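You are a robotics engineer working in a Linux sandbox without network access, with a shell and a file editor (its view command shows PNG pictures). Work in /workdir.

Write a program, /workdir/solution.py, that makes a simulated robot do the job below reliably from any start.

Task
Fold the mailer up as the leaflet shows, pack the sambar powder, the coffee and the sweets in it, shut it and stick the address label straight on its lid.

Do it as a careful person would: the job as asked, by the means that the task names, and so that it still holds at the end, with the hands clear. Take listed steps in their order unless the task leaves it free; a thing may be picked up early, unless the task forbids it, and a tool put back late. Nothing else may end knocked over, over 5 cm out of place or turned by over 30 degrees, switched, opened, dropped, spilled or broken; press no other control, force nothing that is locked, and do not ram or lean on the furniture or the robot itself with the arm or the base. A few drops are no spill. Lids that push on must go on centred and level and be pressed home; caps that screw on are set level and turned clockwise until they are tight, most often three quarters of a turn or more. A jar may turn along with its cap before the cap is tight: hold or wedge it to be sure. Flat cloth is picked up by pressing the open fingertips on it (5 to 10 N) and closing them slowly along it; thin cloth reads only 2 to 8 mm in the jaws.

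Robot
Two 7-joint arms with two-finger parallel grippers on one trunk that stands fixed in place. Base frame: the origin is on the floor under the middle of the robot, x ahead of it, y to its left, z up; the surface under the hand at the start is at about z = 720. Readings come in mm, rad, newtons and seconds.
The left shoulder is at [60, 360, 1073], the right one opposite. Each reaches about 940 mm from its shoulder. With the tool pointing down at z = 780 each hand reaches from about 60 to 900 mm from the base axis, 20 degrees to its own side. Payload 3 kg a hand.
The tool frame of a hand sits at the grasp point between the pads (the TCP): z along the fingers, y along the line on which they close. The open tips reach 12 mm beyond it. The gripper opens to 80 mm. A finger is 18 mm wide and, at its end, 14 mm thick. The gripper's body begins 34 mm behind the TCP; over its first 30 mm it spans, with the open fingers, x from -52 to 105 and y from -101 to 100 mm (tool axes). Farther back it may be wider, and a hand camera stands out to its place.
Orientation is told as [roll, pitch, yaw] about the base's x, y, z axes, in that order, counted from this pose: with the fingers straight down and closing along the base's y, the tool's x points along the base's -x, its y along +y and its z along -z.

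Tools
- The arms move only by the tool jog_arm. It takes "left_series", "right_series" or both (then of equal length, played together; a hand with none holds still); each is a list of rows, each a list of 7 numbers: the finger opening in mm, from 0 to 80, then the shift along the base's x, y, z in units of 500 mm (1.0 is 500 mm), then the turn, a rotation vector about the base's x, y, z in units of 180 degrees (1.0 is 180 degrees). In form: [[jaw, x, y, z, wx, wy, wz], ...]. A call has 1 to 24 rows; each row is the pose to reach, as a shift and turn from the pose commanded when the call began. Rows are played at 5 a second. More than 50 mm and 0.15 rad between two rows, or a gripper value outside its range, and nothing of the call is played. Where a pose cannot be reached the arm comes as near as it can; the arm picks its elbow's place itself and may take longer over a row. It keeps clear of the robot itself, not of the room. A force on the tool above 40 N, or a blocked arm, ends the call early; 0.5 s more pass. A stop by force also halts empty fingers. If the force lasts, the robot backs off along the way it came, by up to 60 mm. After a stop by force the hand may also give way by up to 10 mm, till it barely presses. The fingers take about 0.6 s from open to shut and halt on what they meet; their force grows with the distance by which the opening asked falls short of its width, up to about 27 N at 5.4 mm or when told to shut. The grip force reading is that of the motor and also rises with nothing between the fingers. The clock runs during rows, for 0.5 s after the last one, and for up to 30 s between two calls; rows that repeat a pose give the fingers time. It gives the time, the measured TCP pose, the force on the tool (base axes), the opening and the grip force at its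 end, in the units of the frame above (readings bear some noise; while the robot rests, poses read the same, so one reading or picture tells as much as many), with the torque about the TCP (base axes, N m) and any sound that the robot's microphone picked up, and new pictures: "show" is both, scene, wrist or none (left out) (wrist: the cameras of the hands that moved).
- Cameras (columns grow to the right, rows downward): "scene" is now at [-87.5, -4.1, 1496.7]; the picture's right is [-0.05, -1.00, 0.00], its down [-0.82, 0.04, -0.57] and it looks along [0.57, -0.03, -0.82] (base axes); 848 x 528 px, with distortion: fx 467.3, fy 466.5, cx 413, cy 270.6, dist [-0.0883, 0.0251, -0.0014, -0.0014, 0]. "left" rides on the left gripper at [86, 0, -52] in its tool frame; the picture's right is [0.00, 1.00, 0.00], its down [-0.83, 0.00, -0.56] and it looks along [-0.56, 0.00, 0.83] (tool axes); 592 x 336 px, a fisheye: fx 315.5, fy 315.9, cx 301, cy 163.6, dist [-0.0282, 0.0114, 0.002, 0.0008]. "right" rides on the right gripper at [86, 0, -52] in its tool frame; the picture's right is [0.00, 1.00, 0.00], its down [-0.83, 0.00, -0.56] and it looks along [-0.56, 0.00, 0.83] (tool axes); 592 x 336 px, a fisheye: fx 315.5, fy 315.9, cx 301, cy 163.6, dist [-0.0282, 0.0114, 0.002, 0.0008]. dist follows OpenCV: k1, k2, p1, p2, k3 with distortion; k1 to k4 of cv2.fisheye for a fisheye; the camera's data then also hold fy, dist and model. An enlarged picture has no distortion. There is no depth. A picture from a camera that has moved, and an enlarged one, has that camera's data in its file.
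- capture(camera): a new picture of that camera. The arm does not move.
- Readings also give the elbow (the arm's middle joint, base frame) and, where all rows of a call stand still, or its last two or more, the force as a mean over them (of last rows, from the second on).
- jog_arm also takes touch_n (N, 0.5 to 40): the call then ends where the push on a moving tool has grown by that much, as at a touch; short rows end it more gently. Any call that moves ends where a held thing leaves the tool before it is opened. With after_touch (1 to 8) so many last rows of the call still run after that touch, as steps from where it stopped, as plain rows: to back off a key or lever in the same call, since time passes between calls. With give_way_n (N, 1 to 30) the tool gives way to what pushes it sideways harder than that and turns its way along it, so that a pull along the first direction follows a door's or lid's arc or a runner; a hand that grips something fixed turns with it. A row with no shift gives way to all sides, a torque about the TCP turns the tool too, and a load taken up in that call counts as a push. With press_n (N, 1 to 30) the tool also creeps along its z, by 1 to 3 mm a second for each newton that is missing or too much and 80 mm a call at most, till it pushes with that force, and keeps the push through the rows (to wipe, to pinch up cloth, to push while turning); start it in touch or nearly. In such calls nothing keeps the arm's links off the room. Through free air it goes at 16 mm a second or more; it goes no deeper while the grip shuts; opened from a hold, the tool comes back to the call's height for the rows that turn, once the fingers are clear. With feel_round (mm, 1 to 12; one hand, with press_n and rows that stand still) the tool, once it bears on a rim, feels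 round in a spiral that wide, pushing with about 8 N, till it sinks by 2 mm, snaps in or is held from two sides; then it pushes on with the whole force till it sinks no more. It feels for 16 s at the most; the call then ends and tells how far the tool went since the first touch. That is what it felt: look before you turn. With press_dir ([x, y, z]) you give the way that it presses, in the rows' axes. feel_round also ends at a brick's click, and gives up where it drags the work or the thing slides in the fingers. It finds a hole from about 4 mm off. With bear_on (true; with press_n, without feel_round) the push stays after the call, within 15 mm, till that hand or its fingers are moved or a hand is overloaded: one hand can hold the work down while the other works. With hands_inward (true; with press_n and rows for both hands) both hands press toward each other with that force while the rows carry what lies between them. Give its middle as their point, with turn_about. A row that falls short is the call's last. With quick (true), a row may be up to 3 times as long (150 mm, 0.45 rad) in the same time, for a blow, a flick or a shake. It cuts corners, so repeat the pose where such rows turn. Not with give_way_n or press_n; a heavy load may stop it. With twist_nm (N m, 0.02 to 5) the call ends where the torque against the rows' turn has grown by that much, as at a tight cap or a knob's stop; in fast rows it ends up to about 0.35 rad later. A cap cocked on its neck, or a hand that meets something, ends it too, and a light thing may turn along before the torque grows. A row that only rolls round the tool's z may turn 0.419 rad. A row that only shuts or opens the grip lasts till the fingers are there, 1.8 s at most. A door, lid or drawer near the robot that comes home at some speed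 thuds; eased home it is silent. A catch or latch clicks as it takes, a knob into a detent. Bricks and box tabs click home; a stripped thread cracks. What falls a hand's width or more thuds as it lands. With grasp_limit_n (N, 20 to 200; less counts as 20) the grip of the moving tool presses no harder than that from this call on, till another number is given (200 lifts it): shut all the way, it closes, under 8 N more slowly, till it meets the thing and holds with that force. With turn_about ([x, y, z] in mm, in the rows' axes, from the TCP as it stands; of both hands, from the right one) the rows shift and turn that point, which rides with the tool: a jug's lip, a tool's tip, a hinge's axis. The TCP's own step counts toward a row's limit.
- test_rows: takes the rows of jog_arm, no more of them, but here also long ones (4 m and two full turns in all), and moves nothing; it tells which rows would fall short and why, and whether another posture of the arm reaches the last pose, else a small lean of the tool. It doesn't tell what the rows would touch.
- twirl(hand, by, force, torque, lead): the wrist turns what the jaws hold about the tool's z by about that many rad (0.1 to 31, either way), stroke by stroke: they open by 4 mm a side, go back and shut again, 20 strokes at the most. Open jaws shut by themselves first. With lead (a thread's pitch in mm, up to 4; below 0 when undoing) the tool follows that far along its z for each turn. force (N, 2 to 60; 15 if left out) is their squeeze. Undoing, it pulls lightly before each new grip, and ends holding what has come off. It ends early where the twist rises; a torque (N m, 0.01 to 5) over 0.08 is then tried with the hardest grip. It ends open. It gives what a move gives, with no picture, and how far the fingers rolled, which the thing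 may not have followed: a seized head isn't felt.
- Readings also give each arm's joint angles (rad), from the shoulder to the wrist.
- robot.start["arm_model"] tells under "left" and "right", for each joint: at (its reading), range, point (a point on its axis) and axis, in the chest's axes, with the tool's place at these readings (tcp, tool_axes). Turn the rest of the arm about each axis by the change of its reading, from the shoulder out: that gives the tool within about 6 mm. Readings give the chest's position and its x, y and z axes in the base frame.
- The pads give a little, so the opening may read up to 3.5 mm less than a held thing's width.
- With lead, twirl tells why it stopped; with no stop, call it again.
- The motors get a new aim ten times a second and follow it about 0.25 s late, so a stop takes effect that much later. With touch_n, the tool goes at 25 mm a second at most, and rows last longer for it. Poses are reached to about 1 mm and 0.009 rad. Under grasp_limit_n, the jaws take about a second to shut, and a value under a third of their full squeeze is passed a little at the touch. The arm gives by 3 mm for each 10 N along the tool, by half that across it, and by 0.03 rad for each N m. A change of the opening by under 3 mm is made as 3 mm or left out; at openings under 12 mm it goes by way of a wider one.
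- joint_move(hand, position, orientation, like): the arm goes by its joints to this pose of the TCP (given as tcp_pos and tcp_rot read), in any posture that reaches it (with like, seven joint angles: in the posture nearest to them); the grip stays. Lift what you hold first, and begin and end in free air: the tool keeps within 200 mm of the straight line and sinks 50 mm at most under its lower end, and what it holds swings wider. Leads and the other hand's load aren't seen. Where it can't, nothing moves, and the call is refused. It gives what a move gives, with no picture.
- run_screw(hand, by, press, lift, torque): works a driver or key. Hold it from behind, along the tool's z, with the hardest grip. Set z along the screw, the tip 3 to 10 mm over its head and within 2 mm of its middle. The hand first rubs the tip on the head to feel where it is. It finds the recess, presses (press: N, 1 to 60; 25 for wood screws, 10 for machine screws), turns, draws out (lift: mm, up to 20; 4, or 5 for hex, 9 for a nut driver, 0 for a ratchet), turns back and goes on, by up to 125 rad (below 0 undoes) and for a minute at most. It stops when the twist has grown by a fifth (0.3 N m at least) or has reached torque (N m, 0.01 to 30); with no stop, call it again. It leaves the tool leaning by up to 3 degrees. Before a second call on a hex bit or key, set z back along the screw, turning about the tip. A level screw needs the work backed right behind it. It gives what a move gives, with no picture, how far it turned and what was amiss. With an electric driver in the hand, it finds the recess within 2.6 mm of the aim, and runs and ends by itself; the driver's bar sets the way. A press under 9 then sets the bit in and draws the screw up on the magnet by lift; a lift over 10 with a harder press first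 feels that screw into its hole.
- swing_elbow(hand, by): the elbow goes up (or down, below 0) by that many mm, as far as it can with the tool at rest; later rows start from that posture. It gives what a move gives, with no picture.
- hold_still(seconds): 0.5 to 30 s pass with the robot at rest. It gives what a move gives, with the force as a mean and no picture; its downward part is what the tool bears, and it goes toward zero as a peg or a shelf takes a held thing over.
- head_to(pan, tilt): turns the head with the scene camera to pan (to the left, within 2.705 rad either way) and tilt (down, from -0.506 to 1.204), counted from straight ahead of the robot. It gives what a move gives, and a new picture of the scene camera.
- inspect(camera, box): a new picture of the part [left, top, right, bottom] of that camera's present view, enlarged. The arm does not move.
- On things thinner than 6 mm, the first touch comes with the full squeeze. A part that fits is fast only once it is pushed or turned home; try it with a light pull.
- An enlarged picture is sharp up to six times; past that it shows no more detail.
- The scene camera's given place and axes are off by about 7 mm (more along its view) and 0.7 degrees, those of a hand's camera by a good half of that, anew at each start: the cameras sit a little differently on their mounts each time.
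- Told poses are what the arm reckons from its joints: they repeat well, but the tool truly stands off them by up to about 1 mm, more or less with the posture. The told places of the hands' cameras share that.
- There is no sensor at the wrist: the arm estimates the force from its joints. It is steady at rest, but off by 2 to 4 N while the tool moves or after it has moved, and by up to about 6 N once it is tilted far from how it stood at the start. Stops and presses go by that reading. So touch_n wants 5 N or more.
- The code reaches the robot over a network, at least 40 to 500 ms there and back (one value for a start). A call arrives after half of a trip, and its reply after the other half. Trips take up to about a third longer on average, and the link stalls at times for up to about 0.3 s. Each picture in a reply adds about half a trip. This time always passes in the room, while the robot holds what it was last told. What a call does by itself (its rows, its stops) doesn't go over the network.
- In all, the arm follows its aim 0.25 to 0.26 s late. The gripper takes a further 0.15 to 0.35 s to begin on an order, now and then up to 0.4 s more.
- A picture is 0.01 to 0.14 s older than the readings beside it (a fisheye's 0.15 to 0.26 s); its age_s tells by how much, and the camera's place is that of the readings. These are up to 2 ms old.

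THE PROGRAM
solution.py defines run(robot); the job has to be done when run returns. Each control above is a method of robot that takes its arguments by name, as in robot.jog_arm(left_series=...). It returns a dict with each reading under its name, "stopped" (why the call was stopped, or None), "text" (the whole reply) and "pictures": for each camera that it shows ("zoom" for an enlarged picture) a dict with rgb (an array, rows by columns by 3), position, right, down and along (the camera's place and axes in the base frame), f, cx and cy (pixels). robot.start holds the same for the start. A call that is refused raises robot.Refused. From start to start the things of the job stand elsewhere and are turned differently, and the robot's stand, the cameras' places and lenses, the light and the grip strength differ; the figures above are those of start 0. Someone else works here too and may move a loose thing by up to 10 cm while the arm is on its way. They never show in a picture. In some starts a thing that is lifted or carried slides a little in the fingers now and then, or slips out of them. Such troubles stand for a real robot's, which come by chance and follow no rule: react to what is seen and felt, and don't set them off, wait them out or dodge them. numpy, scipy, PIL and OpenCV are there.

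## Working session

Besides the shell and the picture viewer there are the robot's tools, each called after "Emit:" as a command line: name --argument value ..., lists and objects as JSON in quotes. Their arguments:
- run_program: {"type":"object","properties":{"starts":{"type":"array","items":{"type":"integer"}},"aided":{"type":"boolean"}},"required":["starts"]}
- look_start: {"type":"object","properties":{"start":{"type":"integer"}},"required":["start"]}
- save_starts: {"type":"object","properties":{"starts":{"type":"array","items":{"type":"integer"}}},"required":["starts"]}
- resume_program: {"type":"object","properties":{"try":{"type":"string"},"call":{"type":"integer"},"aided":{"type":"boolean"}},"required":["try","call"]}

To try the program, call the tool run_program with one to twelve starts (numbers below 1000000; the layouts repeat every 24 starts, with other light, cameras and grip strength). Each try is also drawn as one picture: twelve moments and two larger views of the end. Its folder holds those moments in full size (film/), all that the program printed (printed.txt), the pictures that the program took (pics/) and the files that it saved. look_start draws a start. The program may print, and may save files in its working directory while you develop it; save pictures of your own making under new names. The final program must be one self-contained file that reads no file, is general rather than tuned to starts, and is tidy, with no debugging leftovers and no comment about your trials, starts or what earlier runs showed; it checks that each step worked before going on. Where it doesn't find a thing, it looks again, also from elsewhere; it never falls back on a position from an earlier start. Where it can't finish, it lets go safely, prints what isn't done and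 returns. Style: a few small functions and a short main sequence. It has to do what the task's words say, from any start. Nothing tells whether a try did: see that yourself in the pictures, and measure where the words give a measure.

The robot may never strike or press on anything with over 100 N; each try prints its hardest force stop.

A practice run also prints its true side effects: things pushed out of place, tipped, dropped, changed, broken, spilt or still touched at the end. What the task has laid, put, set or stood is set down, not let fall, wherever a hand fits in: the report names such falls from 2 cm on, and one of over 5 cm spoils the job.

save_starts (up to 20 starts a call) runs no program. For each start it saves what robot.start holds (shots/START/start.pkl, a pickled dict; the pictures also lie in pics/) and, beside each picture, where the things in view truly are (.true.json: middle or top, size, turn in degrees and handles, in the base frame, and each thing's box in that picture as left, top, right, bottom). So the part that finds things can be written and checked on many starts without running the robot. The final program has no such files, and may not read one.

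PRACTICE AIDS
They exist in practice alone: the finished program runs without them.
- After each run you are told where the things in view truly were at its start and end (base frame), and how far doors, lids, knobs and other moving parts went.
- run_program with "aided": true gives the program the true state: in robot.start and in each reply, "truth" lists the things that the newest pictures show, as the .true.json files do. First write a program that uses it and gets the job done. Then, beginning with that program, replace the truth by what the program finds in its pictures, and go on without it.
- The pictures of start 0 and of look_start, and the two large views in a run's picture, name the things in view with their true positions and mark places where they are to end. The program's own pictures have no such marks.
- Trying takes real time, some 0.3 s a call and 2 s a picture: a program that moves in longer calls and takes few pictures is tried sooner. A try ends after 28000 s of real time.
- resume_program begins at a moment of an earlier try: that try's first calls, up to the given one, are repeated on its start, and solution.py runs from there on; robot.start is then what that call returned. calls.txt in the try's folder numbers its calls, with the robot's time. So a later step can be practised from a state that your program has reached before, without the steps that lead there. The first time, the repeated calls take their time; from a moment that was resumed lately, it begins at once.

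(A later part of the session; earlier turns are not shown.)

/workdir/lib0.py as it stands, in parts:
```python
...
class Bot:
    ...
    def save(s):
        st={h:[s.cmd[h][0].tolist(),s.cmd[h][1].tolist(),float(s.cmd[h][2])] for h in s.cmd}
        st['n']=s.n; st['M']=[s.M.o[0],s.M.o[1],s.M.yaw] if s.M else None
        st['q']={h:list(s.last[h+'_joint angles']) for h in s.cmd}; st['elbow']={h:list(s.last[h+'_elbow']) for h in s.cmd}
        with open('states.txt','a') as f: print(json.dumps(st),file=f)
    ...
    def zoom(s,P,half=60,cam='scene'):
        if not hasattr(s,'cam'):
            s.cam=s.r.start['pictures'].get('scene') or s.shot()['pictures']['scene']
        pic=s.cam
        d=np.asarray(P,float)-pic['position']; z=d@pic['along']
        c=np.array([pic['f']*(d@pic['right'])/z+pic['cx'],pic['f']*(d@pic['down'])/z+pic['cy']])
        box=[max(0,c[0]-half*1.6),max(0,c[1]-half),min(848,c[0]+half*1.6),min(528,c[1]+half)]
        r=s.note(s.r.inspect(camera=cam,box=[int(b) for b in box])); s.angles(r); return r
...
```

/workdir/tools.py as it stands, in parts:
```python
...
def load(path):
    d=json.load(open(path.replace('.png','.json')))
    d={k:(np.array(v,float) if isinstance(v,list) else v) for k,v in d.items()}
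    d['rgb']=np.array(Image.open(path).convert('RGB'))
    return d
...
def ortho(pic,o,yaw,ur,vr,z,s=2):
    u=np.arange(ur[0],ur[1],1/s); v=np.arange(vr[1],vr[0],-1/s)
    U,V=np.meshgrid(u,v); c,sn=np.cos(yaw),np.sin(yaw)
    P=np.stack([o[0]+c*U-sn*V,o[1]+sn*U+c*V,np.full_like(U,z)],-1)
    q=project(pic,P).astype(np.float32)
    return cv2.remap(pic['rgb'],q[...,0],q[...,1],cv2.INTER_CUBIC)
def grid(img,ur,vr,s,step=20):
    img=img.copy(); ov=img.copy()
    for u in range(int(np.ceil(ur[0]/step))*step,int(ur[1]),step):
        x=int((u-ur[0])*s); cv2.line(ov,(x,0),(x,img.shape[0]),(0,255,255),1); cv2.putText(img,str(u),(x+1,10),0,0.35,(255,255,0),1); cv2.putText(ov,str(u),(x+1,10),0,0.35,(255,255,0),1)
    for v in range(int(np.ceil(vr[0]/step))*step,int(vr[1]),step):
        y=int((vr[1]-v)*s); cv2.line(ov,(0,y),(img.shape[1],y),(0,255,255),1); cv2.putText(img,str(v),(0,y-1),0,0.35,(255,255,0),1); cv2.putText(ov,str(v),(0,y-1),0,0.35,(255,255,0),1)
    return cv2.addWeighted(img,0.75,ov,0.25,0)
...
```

View /workdir/v/m0.png

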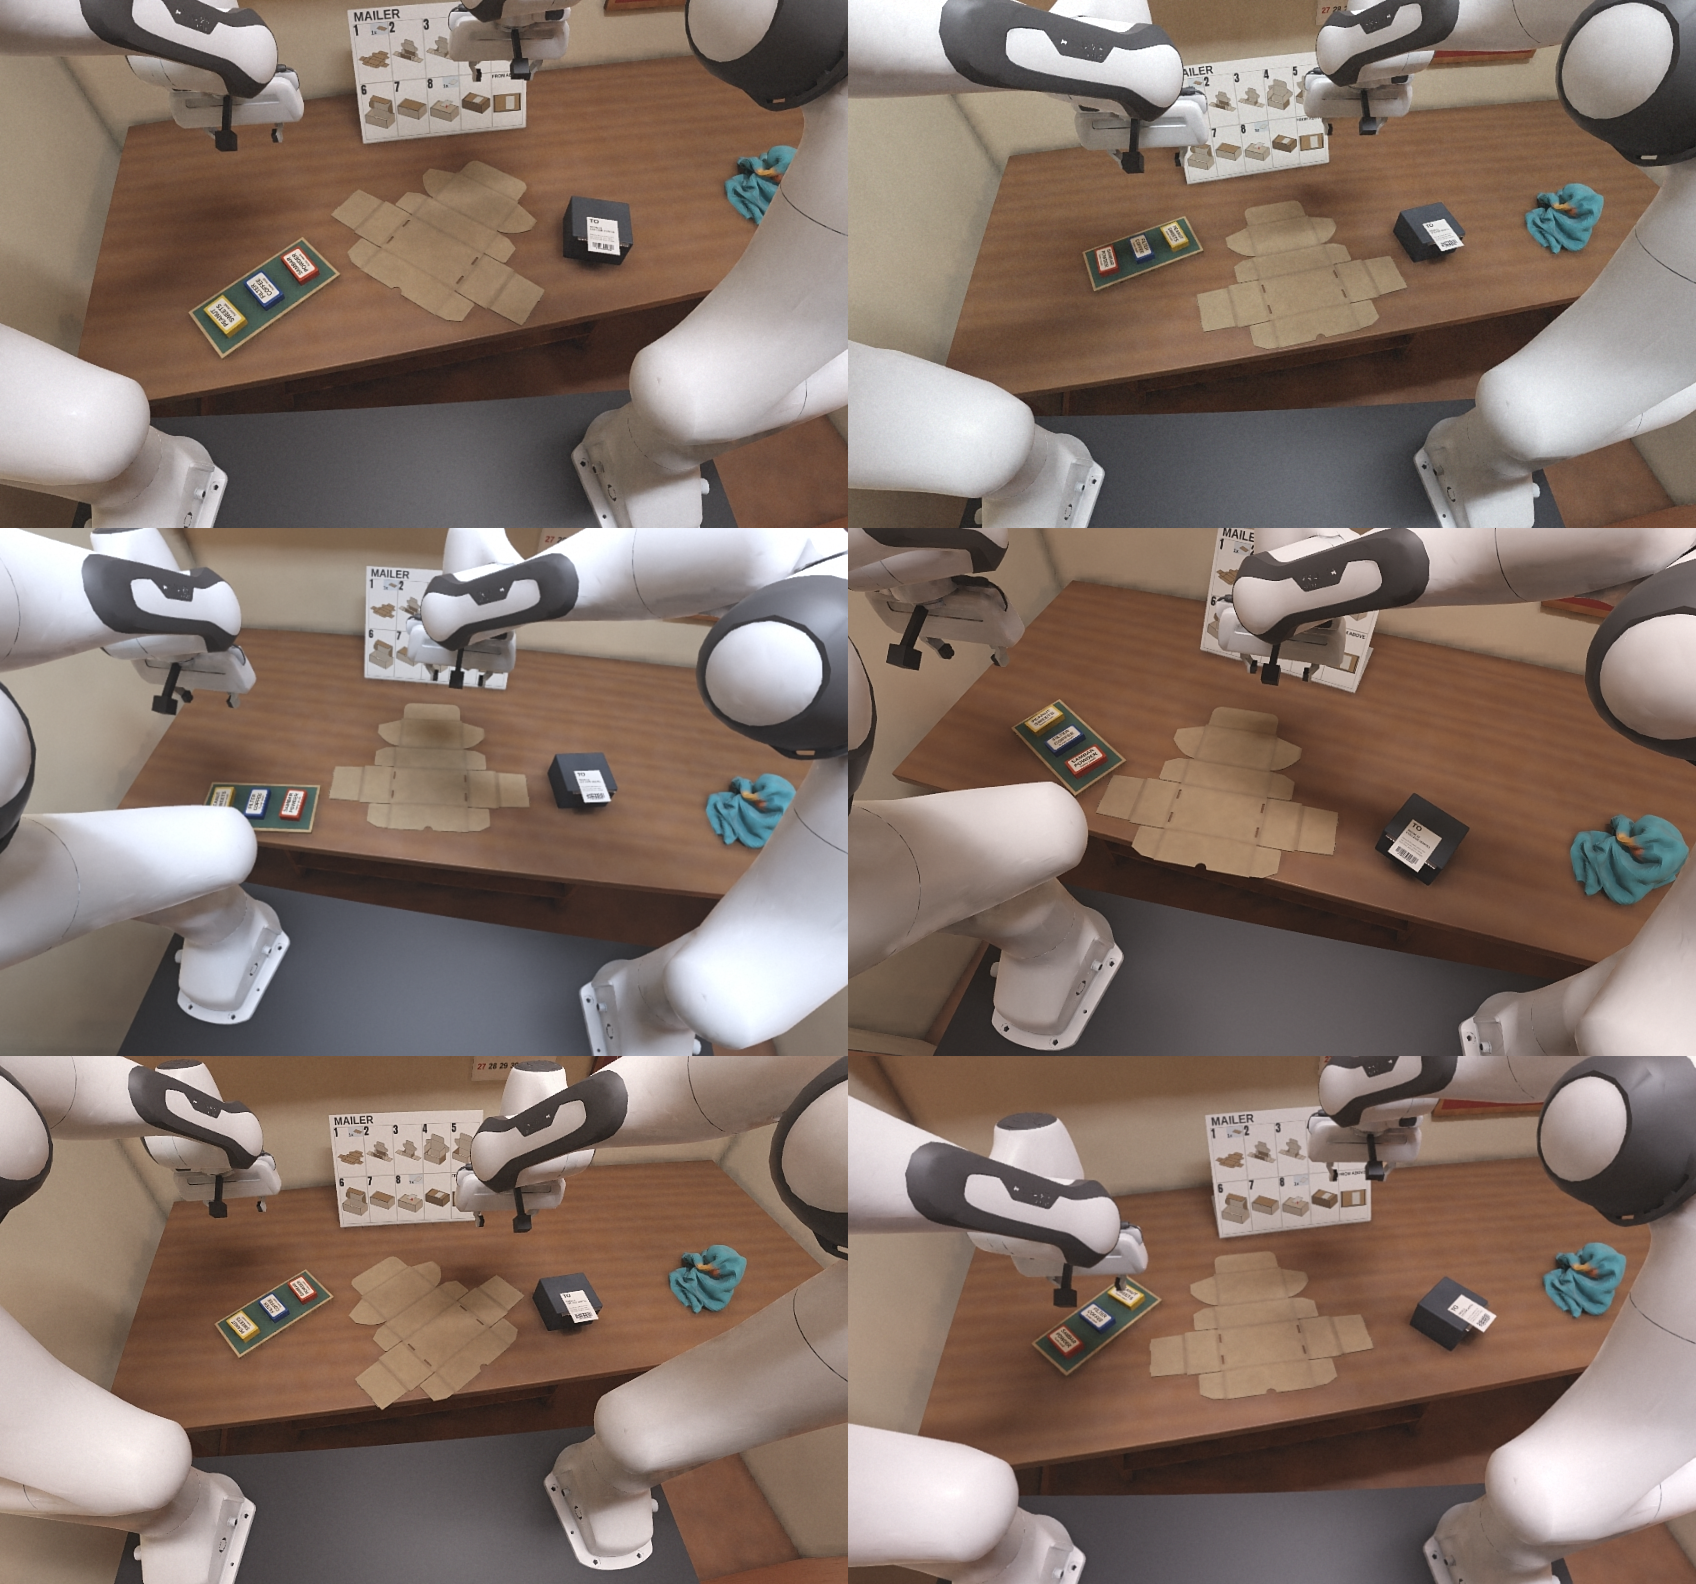

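View /workdir/runs/042_start5/film.png

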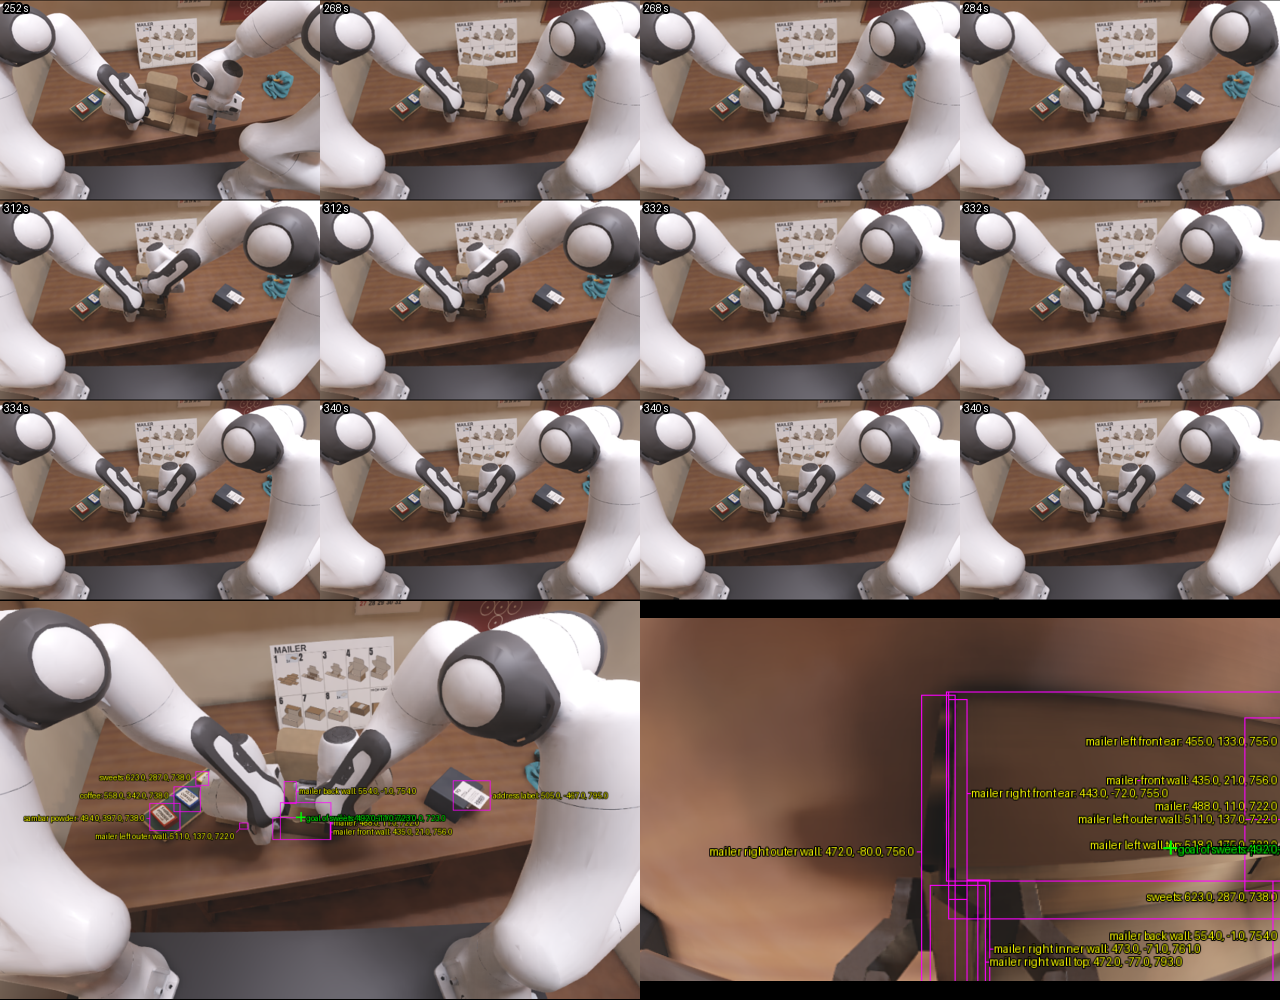

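```bash
cd /workdir; for r in 024 025 026 027 028 029 030 031 032 033 034; do echo "== $r"; cat runs/${r}_*/log.txt | cut -c1-190; done
```

```text
== 024
[3] down: t=6.3 |l p(-116 -0 16) e(-0.5 -0.4 4.4) F(-2.8 -1.4 9.7) g0.0 |r p(115 0 16) e(-0.3 0.1 4.1) F(2.9 -2.3 11.3) g0.0
[4] dragged: t=7.6 |l p(-114 1 16) e(1.5 0.9 4.4) F(2.5 1.8 5.3) g0.0 |r p(116 2 16) e(0.8 2.5 4.3) F(4.5 3.1 8.3) g0.0
   [7] truth: FW=0, mailer [473.0, -12.0, 722.0] yaw -89.0 tilt 0
[10] press: t=16.3 |l p(12 37 18) e(0.0 0.3 5.6) F(-5.0 -4.2 16.6) g60.2 |r p(146 -135 132) e(0.0 0.1 0.0) F(1.6 -0.6 -0.8) g0.0
[14] preload: t=22.9 |l p(12 38 18) e(0.4 1.7 5.6) F(-2.5 1.1 13.0) g60.0 |r p(33 -133 13) e(-0.0 -3.2 0.6) F(1.0 -8.5 3.8) g0.0
[15] lifted: t=27.0 |l p(11 41 18) e(-0.4 4.1 5.6) F(-1.3 6.0 10.9) g59.8 |r p(34 -98 70) e(0.4 -2.0 1.5) F(2.4 -7.8 2.5) g0.0
   [17] truth: FW=25, mailer [479.0, -12.0, 721.0] yaw -88.0 tilt 0
[20] swept: t=38.0 |l p(12 34 18) e(-0.2 3.5 5.7) F(-1.6 5.1 12.4) g59.8 |r p(50 -32 41) e(-0.1 -1.1 2.6) F(1.9 -6.4 6.1) g0.0
   [21] truth: FW=138, LFE=-6, RFE=-6, mailer [478.0, -12.0, 721.0] yaw -88.0 tilt 0
   [27] truth: FW=82, LFE=-1, RFE=-1, mailer [477.0, -12.0, 722.0] yaw -88.0 tilt 0
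[30] pinched: t=85.9 |l p(-249 2 163) e(0.4 -0.1 0.3) F(-1.1 0.5 -0.2) g0.0 |r p(39 -55 55) e(-0.6 0.1 0.3) F(0.9 -0.3 -0.6) g2.7
[31] slid: t=87.4 |l p(-257 50 163) e(0.4 -0.1 0.2) F(-1.1 0.8 -0.2) g0.0 |r p(40 -55 55) e(0.2 -0.3 0.4) F(1.2 1.1 -0.4) g2.7
   [35] truth: RFE=-1, mailer [418.0, -21.0, 722.0] yaw -90.0 tilt 0
[38] press: t=102.6 |l p(-188 -0 17) e(0.1 -0.2 8.6) F(0.6 -3.5 22.3) g69.9 |r p(198 2 163) e(-0.7 -0.1 0.3) F(2.2 -1.3 0.4) g0.0
[43] preload: t=111.6 |l p(-188 -0 17) e(0.1 -0.2 8.6) F(0.4 -3.8 22.6) g69.9 |r p(-42 303 13) e(1.4 2.8 1.0) F(2.3 6.3 -0.3) g0.0
[45] lifted: t=119.6 |l p(-188 -0 17) e(0.1 -0.2 8.6) F(0.6 -3.4 22.1) g69.9 |r p(-44 166 225) e(-0.6 -0.2 0.3) F(1.9 -0.9 0.0) g0.0
   [47] truth: BW=9, FW=82, LFE=-1, tuck=1, mailer [417.0, -21.0, 721.0] yaw -90.0 tilt 0
[48] : t=124.4 |l p(-188 1 17) e(0.1 -0.2 8.6) F(0.5 -3.7 22.9) g69.9 |r p(-1 301 124) e(0.0 0.0 0.0) F(0.3 -2.3 -0.1) g0.0 || right SHORT: row 10 (row 10: the arm is stretched; short by 4.0
   [49] truth: FW=82, LFE=-1, lid=5, tuck=1, mailer [417.0, -21.0, 722.0] yaw -90.0 tilt 0
== 025
[50] 30: t=130.4 |l p(-188 1 17) e(0.3 0.1 8.9) F(0.3 -3.3 22.1) g69.9 |r p(71 245 90) e(-0.1 0.5 -0.3) F(0.8 1.8 -2.9) g0.0
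   [51] truth: BW=20, LBE=1, LFE=-1, LIW=1, LOW=2, LWT=2, RLW=-1, lid=10, tuck=1, mailer [418.0, -21.0, 732.0] yaw -90.0 tilt 5
   [52] truth: BW=20, LBE=1, LFE=-1, LIW=1, LOW=2, LWT=1, RLW=-1, lid=10, tuck=1, mailer [418.0, -21.0, 732.0] yaw -90.0 tilt 5
[53] 60: t=133.2 |l p(-188 1 17) e(0.3 0.1 8.9) F(0.2 -3.0 21.8) g69.9 |r p(70 179 175) e(-0.6 -0.1 0.1) F(0.8 0.8 -2.3) g0.0
   [54] truth: LBE=1, LFE=-1, LIW=3, LOW=2, LWT=2, RLW=-1, lid=18, tuck=1, mailer [418.0, -20.0, 739.0] yaw -90.0 tilt 7
[55] 90: t=135.7 |l p(-188 1 17) e(0.3 0.1 8.9) F(0.3 -2.8 21.4) g69.9 |r p(70 74 216) e(-1.1 -0.1 0.5) F(0.5 3.2 -2.0) g0.0
   [56] truth: BW=21, FW=82, LBE=1, LFE=-1, RLW=-1, lid=6, mailer [418.0, -21.0, 721.0] yaw -90.0 tilt 0
[57] 120: t=138.2 |l p(-188 1 17) e(0.3 0.1 8.9) F(0.1 -3.2 22.0) g69.9 |r p(70 -35 196) e(-0.8 -0.2 -0.1) F(1.1 0.1 -0.3) g0.0
   [58] truth: BW=21, FW=82, LBE=1, LFE=-1, RFE=-1, mailer [418.0, -21.0, 721.0] yaw -90.0 tilt 0
[59] 144: t=140.8 |l p(-188 1 17) e(0.3 0.1 8.9) F(0.7 -3.1 21.7) g69.9 |r p(70 -103 142) e(-0.3 -0.0 -0.4) F(0.5 1.0 -1.3) g0.0
   [60] truth: FW=82, LBE=1, LFE=-1, RFE=-1, RWT=1, mailer [418.0, -21.0, 721.0] yaw -90.0 tilt 0
   [63] truth: LBE=1, LFE=-1, RLW=-1, lid=6, tuck=1, mailer [418.0, -21.0, 722.0] yaw -90.0 tilt 0
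== 026
[43] preload: t=111.6 |l p(-188 -0 17) e(0.3 -0.2 8.9) F(0.2 -3.7 23.0) g69.9 |r p(-42 303 14) e(1.6 3.1 1.6) F(3.0 7.1 -0.8) g0.0
[45] lifted: t=119.2 |l p(-188 -0 17) e(0.3 -0.2 8.9) F(-0.2 -3.4 22.7) g69.9 |r p(-43 181 212) e(0.5 -0.0 0.4) F(1.6 0.1 -0.5) g0.0
   [46] truth: FW=82, LFE=-1, lid=31, tuck=6, mailer [417.0, -21.0, 722.0] yaw -90.0 tilt 0
   [47] truth: FW=82, LFE=-1, lid=31, tuck=6, mailer [417.0, -21.0, 722.0] yaw -90.0 tilt 0
   [49] truth: BW=10, FW=82, LFE=-1, lid=9, tuck=1, mailer [417.0, -21.0, 721.0] yaw -90.0 tilt 0
[53] 85: t=137.0 |l p(-188 1 17) e(0.3 -0.1 8.9) F(-0.0 -3.2 22.3) g69.9 |r p(-20 89 220) e(-0.2 0.3 -0.3) F(1.2 0.9 -1.3) g0.0
   [54] truth: BW=10, FW=82, LFE=-1, lid=9, mailer [417.0, -21.0, 722.0] yaw -90.0 tilt 0
[55] down: t=139.9 |l p(-188 1 17) e(0.3 -0.1 8.9) F(-0.5 -3.6 22.3) g69.9 |r p(-20 72 95) e(-0.3 -0.5 0.3) F(0.6 0.8 -0.8) g0.0
   [56] truth: BW=10, FW=82, LFE=-1, lid=9, mailer [417.0, -21.0, 722.0] yaw -90.0 tilt 0
[57] 142: t=143.4 |l p(-188 1 17) e(0.3 -0.1 8.9) F(0.3 -3.2 22.1) g69.9 |r p(-20 -5 70) e(-0.5 -0.6 1.0) F(2.0 0.7 0.7) g0.0
   [58] truth: BW=10, FW=82, LFE=-1, RFE=-1, mailer [417.0, -21.0, 721.0] yaw -90.0 tilt 0
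   [61] truth: BW=8, LFE=-1, lid=9, tuck=1, mailer [418.0, -21.0, 722.0] yaw -90.0 tilt 0
== 027
   [37] truth: RFE=-1, mailer [418.0, -21.0, 722.0] yaw -90.0 tilt 0
   [38] truth: RFE=-1, mailer [418.0, -21.0, 722.0] yaw -90.0 tilt 0
[41] pinched: t=102.3 |l p(-258 52 163) e(0.5 -0.1 0.5) F(-1.0 0.6 -0.8) g0.0 |r p(40 -55 54) e(-0.3 -0.2 0.1) F(1.0 -0.2 0.4) g2.7
[42] slid: t=104.1 |l p(-256 -50 163) e(0.5 0.1 0.5) F(-1.3 0.1 -0.7) g0.0 |r p(40 -55 55) e(-0.4 -0.2 0.4) F(1.2 1.1 0.3) g2.7
   [46] truth: LFE=-1, RFE=-1, mailer [428.0, -20.0, 722.0] yaw -110.0 tilt 0
[49] press: t=119.8 |l p(-188 0 17) e(0.1 0.2 8.8) F(1.9 -6.9 25.2) g69.9 |r p(199 2 163) e(-0.3 -0.3 0.4) F(1.0 -1.0 0.0) g0.0
[54] preload: t=128.8 |l p(-188 0 17) e(-0.2 0.3 8.8) F(1.3 -6.7 24.8) g69.9 |r p(-42 304 13) e(1.4 3.4 1.0) F(0.8 7.4 -0.5) g0.0
[56] lifted: t=134.7 |l p(-188 0 17) e(-0.2 0.4 8.8) F(1.5 -5.5 23.5) g69.9 |r p(-43 229 176) e(0.3 -0.1 0.1) F(0.5 -0.5 -0.3) g0.0
   [57] truth: FW=82, LBE=1, LFE=-1, LIW=1, LOW=-1, lid=5, mailer [427.0, -19.0, 723.0] yaw -110.0 tilt 0
   [59] truth: BW=-1, FW=82, LBE=1, LFE=-1, LIW=1, LOW=-1, mailer [427.0, -19.0, 723.0] yaw -110.0 tilt 0
[62] 85: t=151.0 |l p(-188 2 17) e(-0.2 0.5 8.8) F(1.0 -5.8 24.3) g69.9 |r p(-21 99 212) e(-0.6 0.3 -0.2) F(0.6 -0.4 0.2) g0.0
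   [63] truth: BW=-1, FW=82, LBE=1, LFE=-1, LOW=-1, lid=5, mailer [428.0, -19.0, 723.0] yaw -110.0 tilt 0
[64] down: t=153.9 |l p(-188 2 17) e(-0.2 0.5 8.8) F(1.2 -5.9 24.9) g69.9 |r p(-20 72 94) e(0.1 0.2 -0.2) F(0.8 0.4 1.0) g0.0
   [65] truth: BW=-1, FW=82, LBE=1, LFE=-1, LOW=-1, lid=5, mailer [428.0, -19.0, 723.0] yaw -110.0 tilt 0
[66] 142: t=157.4 |l p(-188 2 17) e(-0.3 0.6 8.8) F(1.1 -4.9 23.1) g69.9 |r p(-21 -4 69) e(-0.5 0.7 0.7) F(-0.8 -1.0 -1.7) g0.0
   [67] truth: BW=-1, FW=82, LBE=1, LFE=-1, LOW=-1, RFE=-1, mailer [428.0, -19.0, 722.0] yaw -110.0 tilt 0
   [70] truth: BW=-1, FW=82, LBE=1, LFE=-1, LOW=-1, lid=5, mailer [428.0, -19.0, 722.0] yaw -110.0 tilt 0
== 028
[54] preload: t=128.9 |l p(-188 0 17) e(0.3 0.3 8.9) F(1.4 -6.7 24.9) g69.9 |r p(-42 303 13) e(1.5 3.2 1.0) F(1.7 8.7 -0.9) g0.0
[55] lifted: t=133.4 |l p(-188 0 17) e(0.1 0.3 8.9) F(1.0 -6.3 24.5) g69.9 |r p(-43 263 122) e(0.8 2.9 2.8) F(3.6 5.3 3.1) g0.0
   [56] truth: FW=82, LBE=1, LFE=-1, LOW=1, lid=36, tuck=10, mailer [427.0, -19.0, 723.0] yaw -110.0 tilt 1
   [57] truth: FW=82, LBE=1, LFE=-1, LOW=1, lid=36, tuck=10, mailer [427.0, -19.0, 723.0] yaw -110.0 tilt 1
   [59] truth: FW=82, LBE=1, LFE=-1, LOW=-1, lid=10, tuck=1, mailer [427.0, -19.0, 722.0] yaw -110.0 tilt 0
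[62] 85: t=148.9 |l p(-187 2 17) e(0.1 0.4 8.9) F(1.2 -5.7 23.6) g69.9 |r p(-21 99 213) e(-0.5 -0.1 0.7) F(-0.2 2.0 -1.8) g0.0
   [63] truth: BW=56, LBE=1, LFE=-1, lid=36, tuck=4, mailer [427.0, -19.0, 722.0] yaw -110.0 tilt 0
[64] down: t=151.8 |l p(-188 2 17) e(0.1 0.5 8.9) F(0.7 -6.0 24.0) g69.9 |r p(-20 72 95) e(-0.0 -0.1 0.3) F(1.8 0.8 0.8) g0.0
   [65] truth: BW=26, LBE=1, LFE=-1, lid=110, tuck=1, mailer [427.0, -19.0, 722.0] yaw -110.0 tilt 0
[66] 142: t=155.3 |l p(-188 2 17) e(0.1 0.5 8.9) F(1.3 -5.8 24.5) g69.9 |r p(-21 -4 72) e(-0.9 0.5 3.9) F(1.4 2.5 7.3) g0.0
   [67] truth: BW=69, FW=60, LBE=1, LFE=-1, lid=118, tuck=-16, mailer [427.0, -19.0, 721.0] yaw -110.0 tilt 0
   [70] truth: BW=34, LBE=1, LFE=-1, lid=90, tuck=-6, mailer [427.0, -19.0, 722.0] yaw -110.0 tilt 0
== 029
   [52] truth: LFE=-1, lid=-0, tuck=0, mailer [428.0, -20.0, 722.0] yaw -110.0 tilt 0
   [53] truth: LFE=-1, lid=-0, tuck=0, mailer [428.0, -20.0, 722.0] yaw -110.0 tilt 0
[56] : t=134.6 |l p(-26 134 29) e(0.0 0.0 0.0) F(0.3 3.1 0.2) g50.0 |r p(150 300 162) e(-0.3 -0.2 0.1) F(1.0 1.9 0.4) g0.0 STOP row 4 (left hand): the arm was blocked (forearm on something o
[57] press: t=136.0 |l p(-28 137 30) e(0.0 0.0 0.0) F(0.9 2.9 0.4) g50.0 |r p(150 300 162) e(-0.3 -0.1 0.0) F(1.1 1.4 0.5) g0.0 STOP row 4 (left hand): the arm was blocked (forearm on someth
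[60] preload: t=143.0 |l p(-28 137 30) e(-0.0 0.1 0.1) F(1.2 2.5 -0.1) g50.0 |r p(17 302 13) e(0.8 2.1 0.5) F(2.4 7.2 0.3) g0.0 || the left forearm leant on something, up to 9 N / hardest pr
[61] lifted: t=147.2 |l p(-28 135 30) e(0.1 -1.1 0.4) F(-1.2 -1.1 2.9) g50.0 |r p(18 266 68) e(1.7 0.9 -0.6) F(4.3 5.5 -0.7) g0.0 || the left forearm leant on something, up to 9 N / hardest 
   [63] truth: BW=0, FW=82, LBE=1, LLW=1, lid=0, tuck=6, mailer [411.0, 5.0, 722.0] yaw -114.0 tilt 0
[64] swept: t=155.0 |l p(-27 136 29) e(0.7 -0.1 -0.7) F(0.4 2.9 0.8) g50.0 |r p(17 212 46) e(0.0 -0.2 -0.2) F(-0.2 -0.9 0.5) g0.0 || hardest press of base, trunk or arm so far: 43 N
   [65] truth: BW=0, FW=82, LBE=1, LLW=1, lid=0, tuck=6, mailer [411.0, 5.0, 722.0] yaw -114.0 tilt 0
[66] : t=157.2 |l p(-28 136 112) e(0.0 0.0 0.0) F(0.4 3.0 -0.7) g50.0 |r p(16 212 46) e(-0.1 -0.2 -0.1) F(-0.5 -1.2 0.3) g0.0 || left SHORT: row 6 (row 6: the arm would meet the other arm; s
   [67] truth: BW=0, FW=82, LBE=1, LLW=1, lid=0, tuck=6, mailer [411.0, 5.0, 722.0] yaw -114.0 tilt 0
== 030
   [56] truth: LFE=-1, lid=-0, tuck=0, mailer [428.0, -20.0, 722.0] yaw -110.0 tilt 0
   [57] truth: LFE=-1, lid=-0, tuck=0, mailer [428.0, -20.0, 722.0] yaw -110.0 tilt 0
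[60] press: t=135.9 |l p(-30 135 18) e(-0.0 0.4 7.6) F(-4.2 -1.7 13.7) g70.0 |r p(150 299 163) e(-0.3 -0.9 0.2) F(-0.6 1.4 0.4) g0.0
[63] preload: t=142.9 |l p(-30 134 18) e(0.1 0.1 7.6) F(-3.7 -2.3 14.1) g70.0 |r p(22 304 13) e(0.8 3.7 0.8) F(2.3 9.2 -2.1) g0.0
[64] lifted: t=147.1 |l p(-30 134 18) e(0.3 -0.6 7.4) F(-4.0 -4.5 15.8) g70.0 |r p(23 267 70) e(1.3 2.6 2.0) F(4.6 5.9 2.4) g0.0
   [66] truth: BW=-0, FW=82, lid=0, tuck=30, mailer [428.0, -19.0, 722.0] yaw -110.0 tilt 0
[67] swept: t=154.9 |l p(-29 134 18) e(1.1 0.2 7.7) F(-2.4 -3.0 15.7) g70.0 |r p(21 215 49) e(-0.8 0.6 1.2) F(0.7 3.4 0.8) g0.0
   [68] truth: BW=-0, FW=82, lid=3, tuck=128, mailer [428.0, -20.0, 722.0] yaw -111.0 tilt 0
[72] 165: t=162.0 |l p(-250 60 212) e(0.0 -0.4 -0.2) F(0.5 1.2 -1.0) g0.0 |r p(38 170 34) e(-0.7 0.5 0.7) F(-0.4 2.2 0.6) g0.0
   [73] truth: BW=-0, lid=-0, tuck=62, mailer [353.0, 31.0, 722.0] yaw -120.0 tilt 0
   [78] truth: LFE=-1, tuck=62, mailer [352.0, 32.0, 722.0] yaw -120.0 tilt 0
[81] preload: t=196.1 |l p(-155 194 13) e(-1.7 0.1 0.5) F(-4.8 1.4 1.6) g0.0 |r p(155 174 13) e(1.5 -0.5 0.6) F(7.7 0.9 1.9) g0.0
[82] lifted: t=200.1 |l p(-121 194 67) e(-0.7 -0.1 0.9) F(-3.2 0.3 2.1) g0.0 |r p(121 175 67) e(0.2 0.1 0.9) F(3.1 1.3 0.6) g0.0
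   [84] truth: BW=-0, LLW=23, RLW=31, lid=0, tuck=62, mailer [351.0, 40.0, 722.0] yaw -119.0 tilt 0
[85] swept: t=208.1 |l p(-69 193 44) e(0.3 -0.8 0.3) F(-1.1 1.3 0.3) g0.0 |r p(69 175 44) e(-0.4 0.4 0.5) F(1.3 0.9 1.1) g0.0
   [86] truth: BW=-0, LLW=134, RLW=127, lid=0, tuck=62, mailer [345.0, 35.0, 722.0] yaw -119.0 tilt 0
[87] 155: t=210.2 |l p(-45 184 34) e(-0.1 -0.2 0.7) F(-0.9 2.8 0.5) g0.0 |r p(44 184 34) e(-0.8 0.1 0.1) F(1.9 0.1 -0.6) g0.0
   [88] truth: BW=-0, LLW=156, RLW=155, lid=0, tuck=62, mailer [342.0, 32.0, 722.0] yaw -118.0 tilt 0
   [92] truth: LLW=94, RLW=92, lid=0, tuck=62, mailer [342.0, 32.0, 722.0] yaw -118.0 tilt 0
== 031
[69] 150: t=157.0 |l p(-29 135 18) e(1.3 0.4 7.8) F(-2.2 -2.1 14.7) g70.0 |r p(21 203 34) e(-0.2 0.0 1.7) F(-0.1 2.1 0.7) g0.0
   [70] truth: BW=-0, FW=82, lid=0, tuck=149, mailer [428.0, -20.0, 722.0] yaw -111.0 tilt 0
   [71] truth: BW=-0, FW=82, lid=0, tuck=149, mailer [428.0, -20.0, 722.0] yaw -111.0 tilt 0
   [78] truth: tuck=89, mailer [428.0, -19.0, 722.0] yaw -110.0 tilt 0
[81] preload: t=196.1 |l p(-156 194 13) e(-2.6 0.1 0.6) F(-7.2 -0.7 2.8) g0.0 |r p(154 175 13) e(1.1 0.4 0.9) F(5.9 1.1 0.5) g0.0
[82] lifted: t=200.1 |l p(-121 194 67) e(-0.9 -0.1 0.7) F(-2.8 0.7 1.5) g0.0 |r p(120 174 68) e(-0.3 -0.1 1.7) F(3.5 -0.1 1.7) g0.0
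   [84] truth: BW=-0, LLW=30, RLW=31, lid=0, tuck=89, mailer [427.0, -19.0, 722.0] yaw -110.0 tilt 0
[86] swept: t=210.3 |l p(-32 175 39) e(-0.2 0.2 1.5) F(-1.6 3.7 2.1) g0.0 |r p(32 193 38) e(-0.2 -0.2 0.5) F(1.6 0.7 0.3) g0.0
   [87] truth: BW=-0, LLW=154, RLW=160, lid=-0, tuck=92, mailer [419.0, -34.0, 722.0] yaw -106.0 tilt 0
   [91] truth: LLW=92, RLW=96, lid=0, tuck=89, mailer [419.0, -34.0, 722.0] yaw -107.0 tilt 0
[94] press: t=242.7 |l p(-168 -0 17) e(0.1 -0.1 8.7) F(-0.2 -4.0 21.9) g70.0 |r p(213 192 163) e(-0.4 -0.4 0.3) F(0.6 0.6 -2.5) g0.0
[97] pinched: t=248.9 |l p(-168 -0 17) e(0.2 -0.0 8.7) F(-0.2 -3.9 21.7) g70.0 |r p(-15 229 38) e(0.3 1.0 0.6) F(1.3 2.4 -0.5) g2.7
[98] tent: t=253.2 |l p(-168 -1 17) e(-0.1 -0.5 8.7) F(-1.6 -5.8 22.3) g70.0 |r p(-12 238 52) e(3.3 7.0 1.7) F(6.9 15.9 -0.7) g2.9
   [99] truth: BW=3, LFE=-1, LLW=92, RLW=96, lid=3, tuck=61, mailer [416.0, -33.0, 722.0] yaw -108.0 tilt 0
[100] 80: t=256.5 |l p(-169 -1 17) e(-0.7 -1.0 8.5) F(-2.3 -5.9 21.7) g70.0 |r p(-15 164 133) e(0.5 0.8 0.8) F(4.4 5.5 1.3) g2.7
   [101] truth: BW=1, LFE=-1, LLW=92, RLW=96, lid=62, tuck=33, mailer [416.0, -33.0, 722.0] yaw -108.0 tilt 0
[102] 138: t=259.9 |l p(-169 -1 17) e(-0.6 -0.9 8.5) F(-1.7 -5.8 22.1) g70.0 |r p(-16 69 144) e(-0.5 0.4 0.1) F(-1.0 2.5 0.3) g2.7
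   [103] truth: BW=9, LFE=-1, LLW=92, RLW=96, lid=100, tuck=10, mailer [416.0, -33.0, 722.0] yaw -108.0 tilt 0
[105] 82: t=288.2 |l p(-169 -0 17) e(-0.5 -0.5 8.5) F(-1.2 -5.1 22.0) g70.0 |r p(-16 143 150) e(-0.5 -0.2 -0.1) F(1.3 -1.3 -0.9) g2.7
   [109] truth: BW=0, FW=82, LFE=-1, LLW=92, mailer [418.0, -34.0, 722.0] yaw -108.0 tilt 0
== 032
[98] back: t=251.0 |l p(-168 -0 17) e(0.2 -0.1 8.7) F(-0.5 -4.2 22.1) g70.0 |r p(-15 246 34) e(0.1 1.2 0.7) F(3.3 3.9 0.4) g2.7
   [99] truth: BW=0, LFE=-1, LLW=92, RLW=96, lid=-0, tuck=61, mailer [419.0, -34.0, 722.0] yaw -107.0 tilt 0
   [100] truth: BW=0, LFE=-1, LLW=92, RLW=96, lid=-0, tuck=61, mailer [419.0, -34.0, 722.0] yaw -107.0 tilt 0
[101] 4: t=252.8 |l p(-168 -0 17) e(0.1 -0.2 8.7) F(-0.5 -4.3 22.0) g70.0 |r p(-14 245 34) e(1.0 4.1 1.9) F(3.3 8.7 0.3) g2.7
   [102] truth: BW=0, LFE=-1, LLW=92, RLW=96, lid=-0, tuck=62, mailer [418.0, -34.0, 722.0] yaw -108.0 tilt 0
[103] 8: t=254.4 |l p(-168 -0 17) e(0.1 -0.4 8.7) F(-1.5 -5.1 22.2) g70.0 |r p(-13 244 34) e(2.1 6.6 2.3) F(5.4 13.0 -0.2) g2.7
   [104] truth: BW=0, LFE=-1, LLW=92, RLW=96, lid=-0, tuck=63, mailer [417.0, -34.0, 722.0] yaw -108.0 tilt 0
[105] 12: t=255.9 |l p(-168 -1 17) e(-0.3 -1.0 8.6) F(-2.3 -6.6 22.3) g70.0 |r p(-12 241 35) e(3.2 8.3 2.9) F(7.0 17.3 -0.6) g2.9
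   [106] truth: BW=0, LFE=-1, LLW=92, RLW=96, lid=-0, tuck=63, mailer [416.0, -33.0, 722.0] yaw -108.0 tilt 0
[107] 18: t=257.6 |l p(-169 -2 17) e(-0.8 -2.1 8.5) F(-3.4 -9.9 23.2) g69.7 |r p(-10 238 35) e(5.3 10.9 3.3) F(10.1 21.3 -0.3) g3.1
   [108] truth: BW=0, LFE=-1, LLW=92, RLW=96, lid=-0, tuck=64, mailer [413.0, -31.0, 723.0] yaw -109.0 tilt 1
[109] 26: t=259.7 |l p(-169 -3 17) e(-1.3 -3.2 8.5) F(-5.2 -13.6 24.4) g69.2 |r p(-8 233 36) e(6.9 13.8 4.2) F(12.6 25.2 1.8) g3.4
   [110] truth: BW=0, LBE=1, LFE=-1, LLW=92, LOW=1, RLW=96, lid=-0, tuck=66, mailer [409.0, -29.0, 723.0] yaw -110.0 tilt 1
== 033
[54] preload: t=128.8 |l p(-188 0 17) e(0.2 0.3 8.9) F(1.3 -6.7 24.8) g69.9 |r p(-42 303 13) e(1.3 3.2 0.8) F(0.8 7.4 -0.5) g0.0
[56] lifted: t=134.5 |l p(-188 0 17) e(0.1 0.3 8.9) F(1.0 -6.5 24.5) g69.9 |r p(-42 251 134) e(1.2 2.4 2.2) F(1.9 4.2 2.4) g0.0
   [59] truth: FW=82, LFE=-1, LIW=1, LOW=-1, lid=13, tuck=1, mailer [427.0, -19.0, 723.0] yaw -110.0 tilt 0
   [60] truth: FW=82, LFE=-1, LIW=1, LOW=-1, lid=13, tuck=1, mailer [427.0, -19.0, 723.0] yaw -110.0 tilt 0
[62] hooked: t=144.3 |l p(-187 2 17) e(0.1 0.4 8.9) F(1.1 -5.8 23.8) g69.9 |r p(-20 242 41) e(0.1 -0.4 0.5) F(0.7 1.4 -1.0) g70.4
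   [63] truth: BW=-1, FW=82, LFE=-1, LOW=-1, lid=13, tuck=1, mailer [427.0, -19.0, 722.0] yaw -110.0 tilt 0
[64] raised: t=147.4 |l p(-188 2 17) e(0.1 0.5 8.9) F(1.0 -5.7 23.3) g69.9 |r p(-20 170 174) e(0.4 0.2 0.1) F(-0.5 1.4 -1.9) g70.4
   [65] truth: BW=19, FW=82, LFE=-1, LIW=2, LOW=-4, LWT=1, lid=40, tuck=3, mailer [427.0, -19.0, 726.0] yaw -110.0 tilt 0
[66] pinched: t=149.8 |l p(-188 2 17) e(0.1 0.5 8.9) F(0.9 -6.0 24.4) g69.9 |r p(-20 202 152) e(0.5 0.3 -0.4) F(1.2 -0.1 -1.0) g2.7
   [67] truth: BW=20, FW=82, LFE=-1, LIW=1, LOW=-2, LWT=1, lid=37, tuck=-2, mailer [428.0, -19.0, 724.0] yaw -110.0 tilt 0
[68] (60, 12, -12): t=152.3 |l p(-188 2 17) e(0.1 0.5 8.9) F(1.1 -6.0 24.6) g69.9 |r p(-20 142 197) e(-0.0 0.3 0.3) F(0.8 2.2 -0.9) g2.7
   [69] truth: BW=50, FW=82, LFE=-1, LIW=1, LOW=-1, lid=28, tuck=-17, mailer [428.0, -19.0, 723.0] yaw -110.0 tilt 0
[70] (90, 10, -28): t=154.8 |l p(-188 2 17) e(0.1 0.5 8.9) F(1.1 -5.3 22.7) g69.9 |r p(-20 49 214) e(0.2 0.0 0.7) F(-0.7 1.2 0.7) g2.7
   [71] truth: BW=82, FW=82, LFE=-1, LOW=-1, lid=24, tuck=-32, mailer [428.0, -19.0, 722.0] yaw -110.0 tilt 0
[72] (115, 10, -40): t=157.1 |l p(-188 2 17) e(0.1 0.5 8.9) F(1.0 -5.3 23.4) g69.9 |r p(-21 -31 192) e(-0.5 0.1 0.8) F(-0.5 1.7 -0.3) g2.7
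   [73] truth: BW=108, FW=82, LFE=-1, LIW=1, LOW=-1, lid=22, tuck=-43, mailer [428.0, -19.0, 722.0] yaw -110.0 tilt 0
[74] (138, 10, -50): t=159.3 |l p(-188 2 17) e(0.1 0.6 8.9) F(1.1 -5.3 23.8) g69.9 |r p(-21 -92 145) e(-0.6 -0.8 0.7) F(-2.1 1.9 1.3) g2.7
   [75] truth: BW=133, FW=82, LFE=-1, LIW=1, LOW=-2, LWT=1, lid=19, tuck=-53, mailer [428.0, -19.0, 723.0] yaw -110.0 tilt 1
[77] 82: t=187.9 |l p(-188 2 17) e(-0.2 0.6 8.5) F(1.0 -5.1 23.9) g69.9 |r p(-20 87 214) e(0.1 -0.3 1.0) F(-0.3 -0.4 2.8) g2.7
   [80] truth: BW=72, FW=82, LFE=-1, lid=20, mailer [428.0, -19.0, 722.0] yaw -110.0 tilt 0
== 034
[76] pull: t=160.9 |l p(-188 2 17) e(0.1 0.6 8.9) F(0.9 -6.0 24.6) g69.9 |r p(-21 -89 152) e(-0.7 0.6 0.1) F(-0.4 4.7 -1.4) g2.7
   [77] truth: BW=134, FW=82, LFE=-1, LIW=2, LOW=-5, LWT=2, lid=16, tuck=-53, mailer [428.0, -19.0, 726.0] yaw -110.0 tilt 1
   [78] truth: BW=134, FW=82, LFE=-1, LIW=2, LOW=-5, LWT=2, lid=16, tuck=-53, mailer [428.0, -19.0, 726.0] yaw -110.0 tilt 1
[79] couple: t=162.7 |l p(-188 2 17) e(0.1 0.6 8.9) F(0.9 -7.0 26.4) g69.9 |r p(-21 -76 152) e(-0.8 0.4 0.1) F(0.5 4.3 -1.1) g2.7
   [80] truth: BW=134, FW=82, LFE=-1, LIW=2, LOW=-3, LWT=1, lid=14, tuck=-66, mailer [428.0, -19.0, 724.0] yaw -110.0 tilt 0
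[82] 84: t=192.2 |l p(-188 2 17) e(0.1 0.8 8.9) F(0.9 -5.1 24.5) g69.9 |r p(-21 109 204) e(-0.8 -0.2 -0.1) F(3.4 1.2 -2.2) g2.7
   [83] truth: BW=75, FW=82, LFE=-1, LIW=1, LOW=-2, LWT=1, lid=14, tuck=-50, mailer [428.0, -19.0, 724.0] yaw -110.0 tilt 0
   [86] truth: BW=74, FW=82, LFE=-1, lid=14, mailer [428.0, -19.0, 722.0] yaw -110.0 tilt 0
```

```bash
cd /workdir
python3 - <<'E'
from tools import *
import pickle
for s in (1,2,6):
    P=sorted(glob.glob(f'runs/045_start{s}/pics/*zoom.png')); print([ (os.path.basename(p),Image.open(p).size,round(load(p)['f'])) for p in P[:3]])
d=pickle.load(open('shots/5/start.pkl','rb'))
print(d.keys()); print(d['arm_model']['right']); print({k:v for k,v in d['pictures']['left'].items() if k!='rgb'})
p=load('runs/045_start2/pics/016_zoom.png') if os.path.exists('runs/045_start2/pics/016_zoom.png') else None
im=ortho(p,(484,63),np.radians(-83),(-260,260),(-130,310),723,2.4)
Image.fromarray(grid(im,(-260,260),(-130,310),2.4)).save('v/a.png')
E
```

```text
[('014_zoom.png', (848, 527), 1744), ('016_zoom.png', (848, 527), 1150), ('022_zoom.png', (848, 527), 1744)]
[('013_zoom.png', (848, 527), 1745), ('016_zoom.png', (848, 527), 1152), ('021_zoom.png', (848, 527), 1745)]
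[('014_zoom.png', (848, 527), 2101), ('016_zoom.png', (848, 527), 1392), ('021_zoom.png', (848, 527), 2103)]
dict_keys(['stopped', 'text', 't', 'left_tcp_pos', 'left_tcp_rot', 'left_force', 'left_moment', 'left_finger_gap', 'left_finger_force', 'left_joint angles', 'left_elbow', 'right_tcp_pos', 'right_tcp_rot', 'right_force', 'right_moment', 'right_finger_gap', 'right_finger_force', 'right_joint angles', 'right_elbow', 'chest position', 'chest axes', 'head pan, tilt', 'pictures', 'arm_model'])
{'at': [0.16633, 0.27698, 0.08116, 1.8326, -0.02635, 1.03184, 0.25918], 'range': [[-2.86234, 2.86234], [-1.72788, 1.72788], [-2.86234, 2.86234], [0.10472, 3.03687], [-2.86234, 2.86234], [-0.57596, 3.12414], [-3.64774, 2.07694]], 'point': [[60.0, -360.0, 0.0], [60.0, -360.0, 0.0], [145.2, -345.7, 304.0], [222.1, -326.0, 281.5], [582.4, -233.2, 155.6], [582.4, -233.2, 155.6], [667.6, -210.8, 48.7]], 'axis': [[0.0, 0.0, 1.0], [-0.1656, 0.9862, 0.0], [0.2696, 0.0453, 0.9619], [-0.242, 0.97, 0.0222], [0.8305, 0.2189, -0.5122], [-0.2551, 0.9669, -0.0004], [0.0013, -0.0001, -1.0]], 'slides': [False, False, False, False, False, False, False], 'tcp': [667.8, -210.8, -51.3], 'tool_axes': [[-1.0, 0.0011, -0.0013], [0.0011, 1.0, -0.0001], [0.0013, -0.0001, -1.0]]}
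{'position': array([ 355.4,  263.3, 1019.4]), 'right': array([-0.003 ,  1.    , -0.0036]), 'down': array([0.8251, 0.0045, 0.5649]), 'along': array([ 0.5649, -0.0014, -0.8251]), 'f': 315.5, 'cx': 301.0, 'cy': 163.6, 'fy': 315.9, 'dist': array([-0.0282,  0.0114,  0.002 ,  0.0008]), 'model': 'fisheye', 'age_s': 0.179}
```

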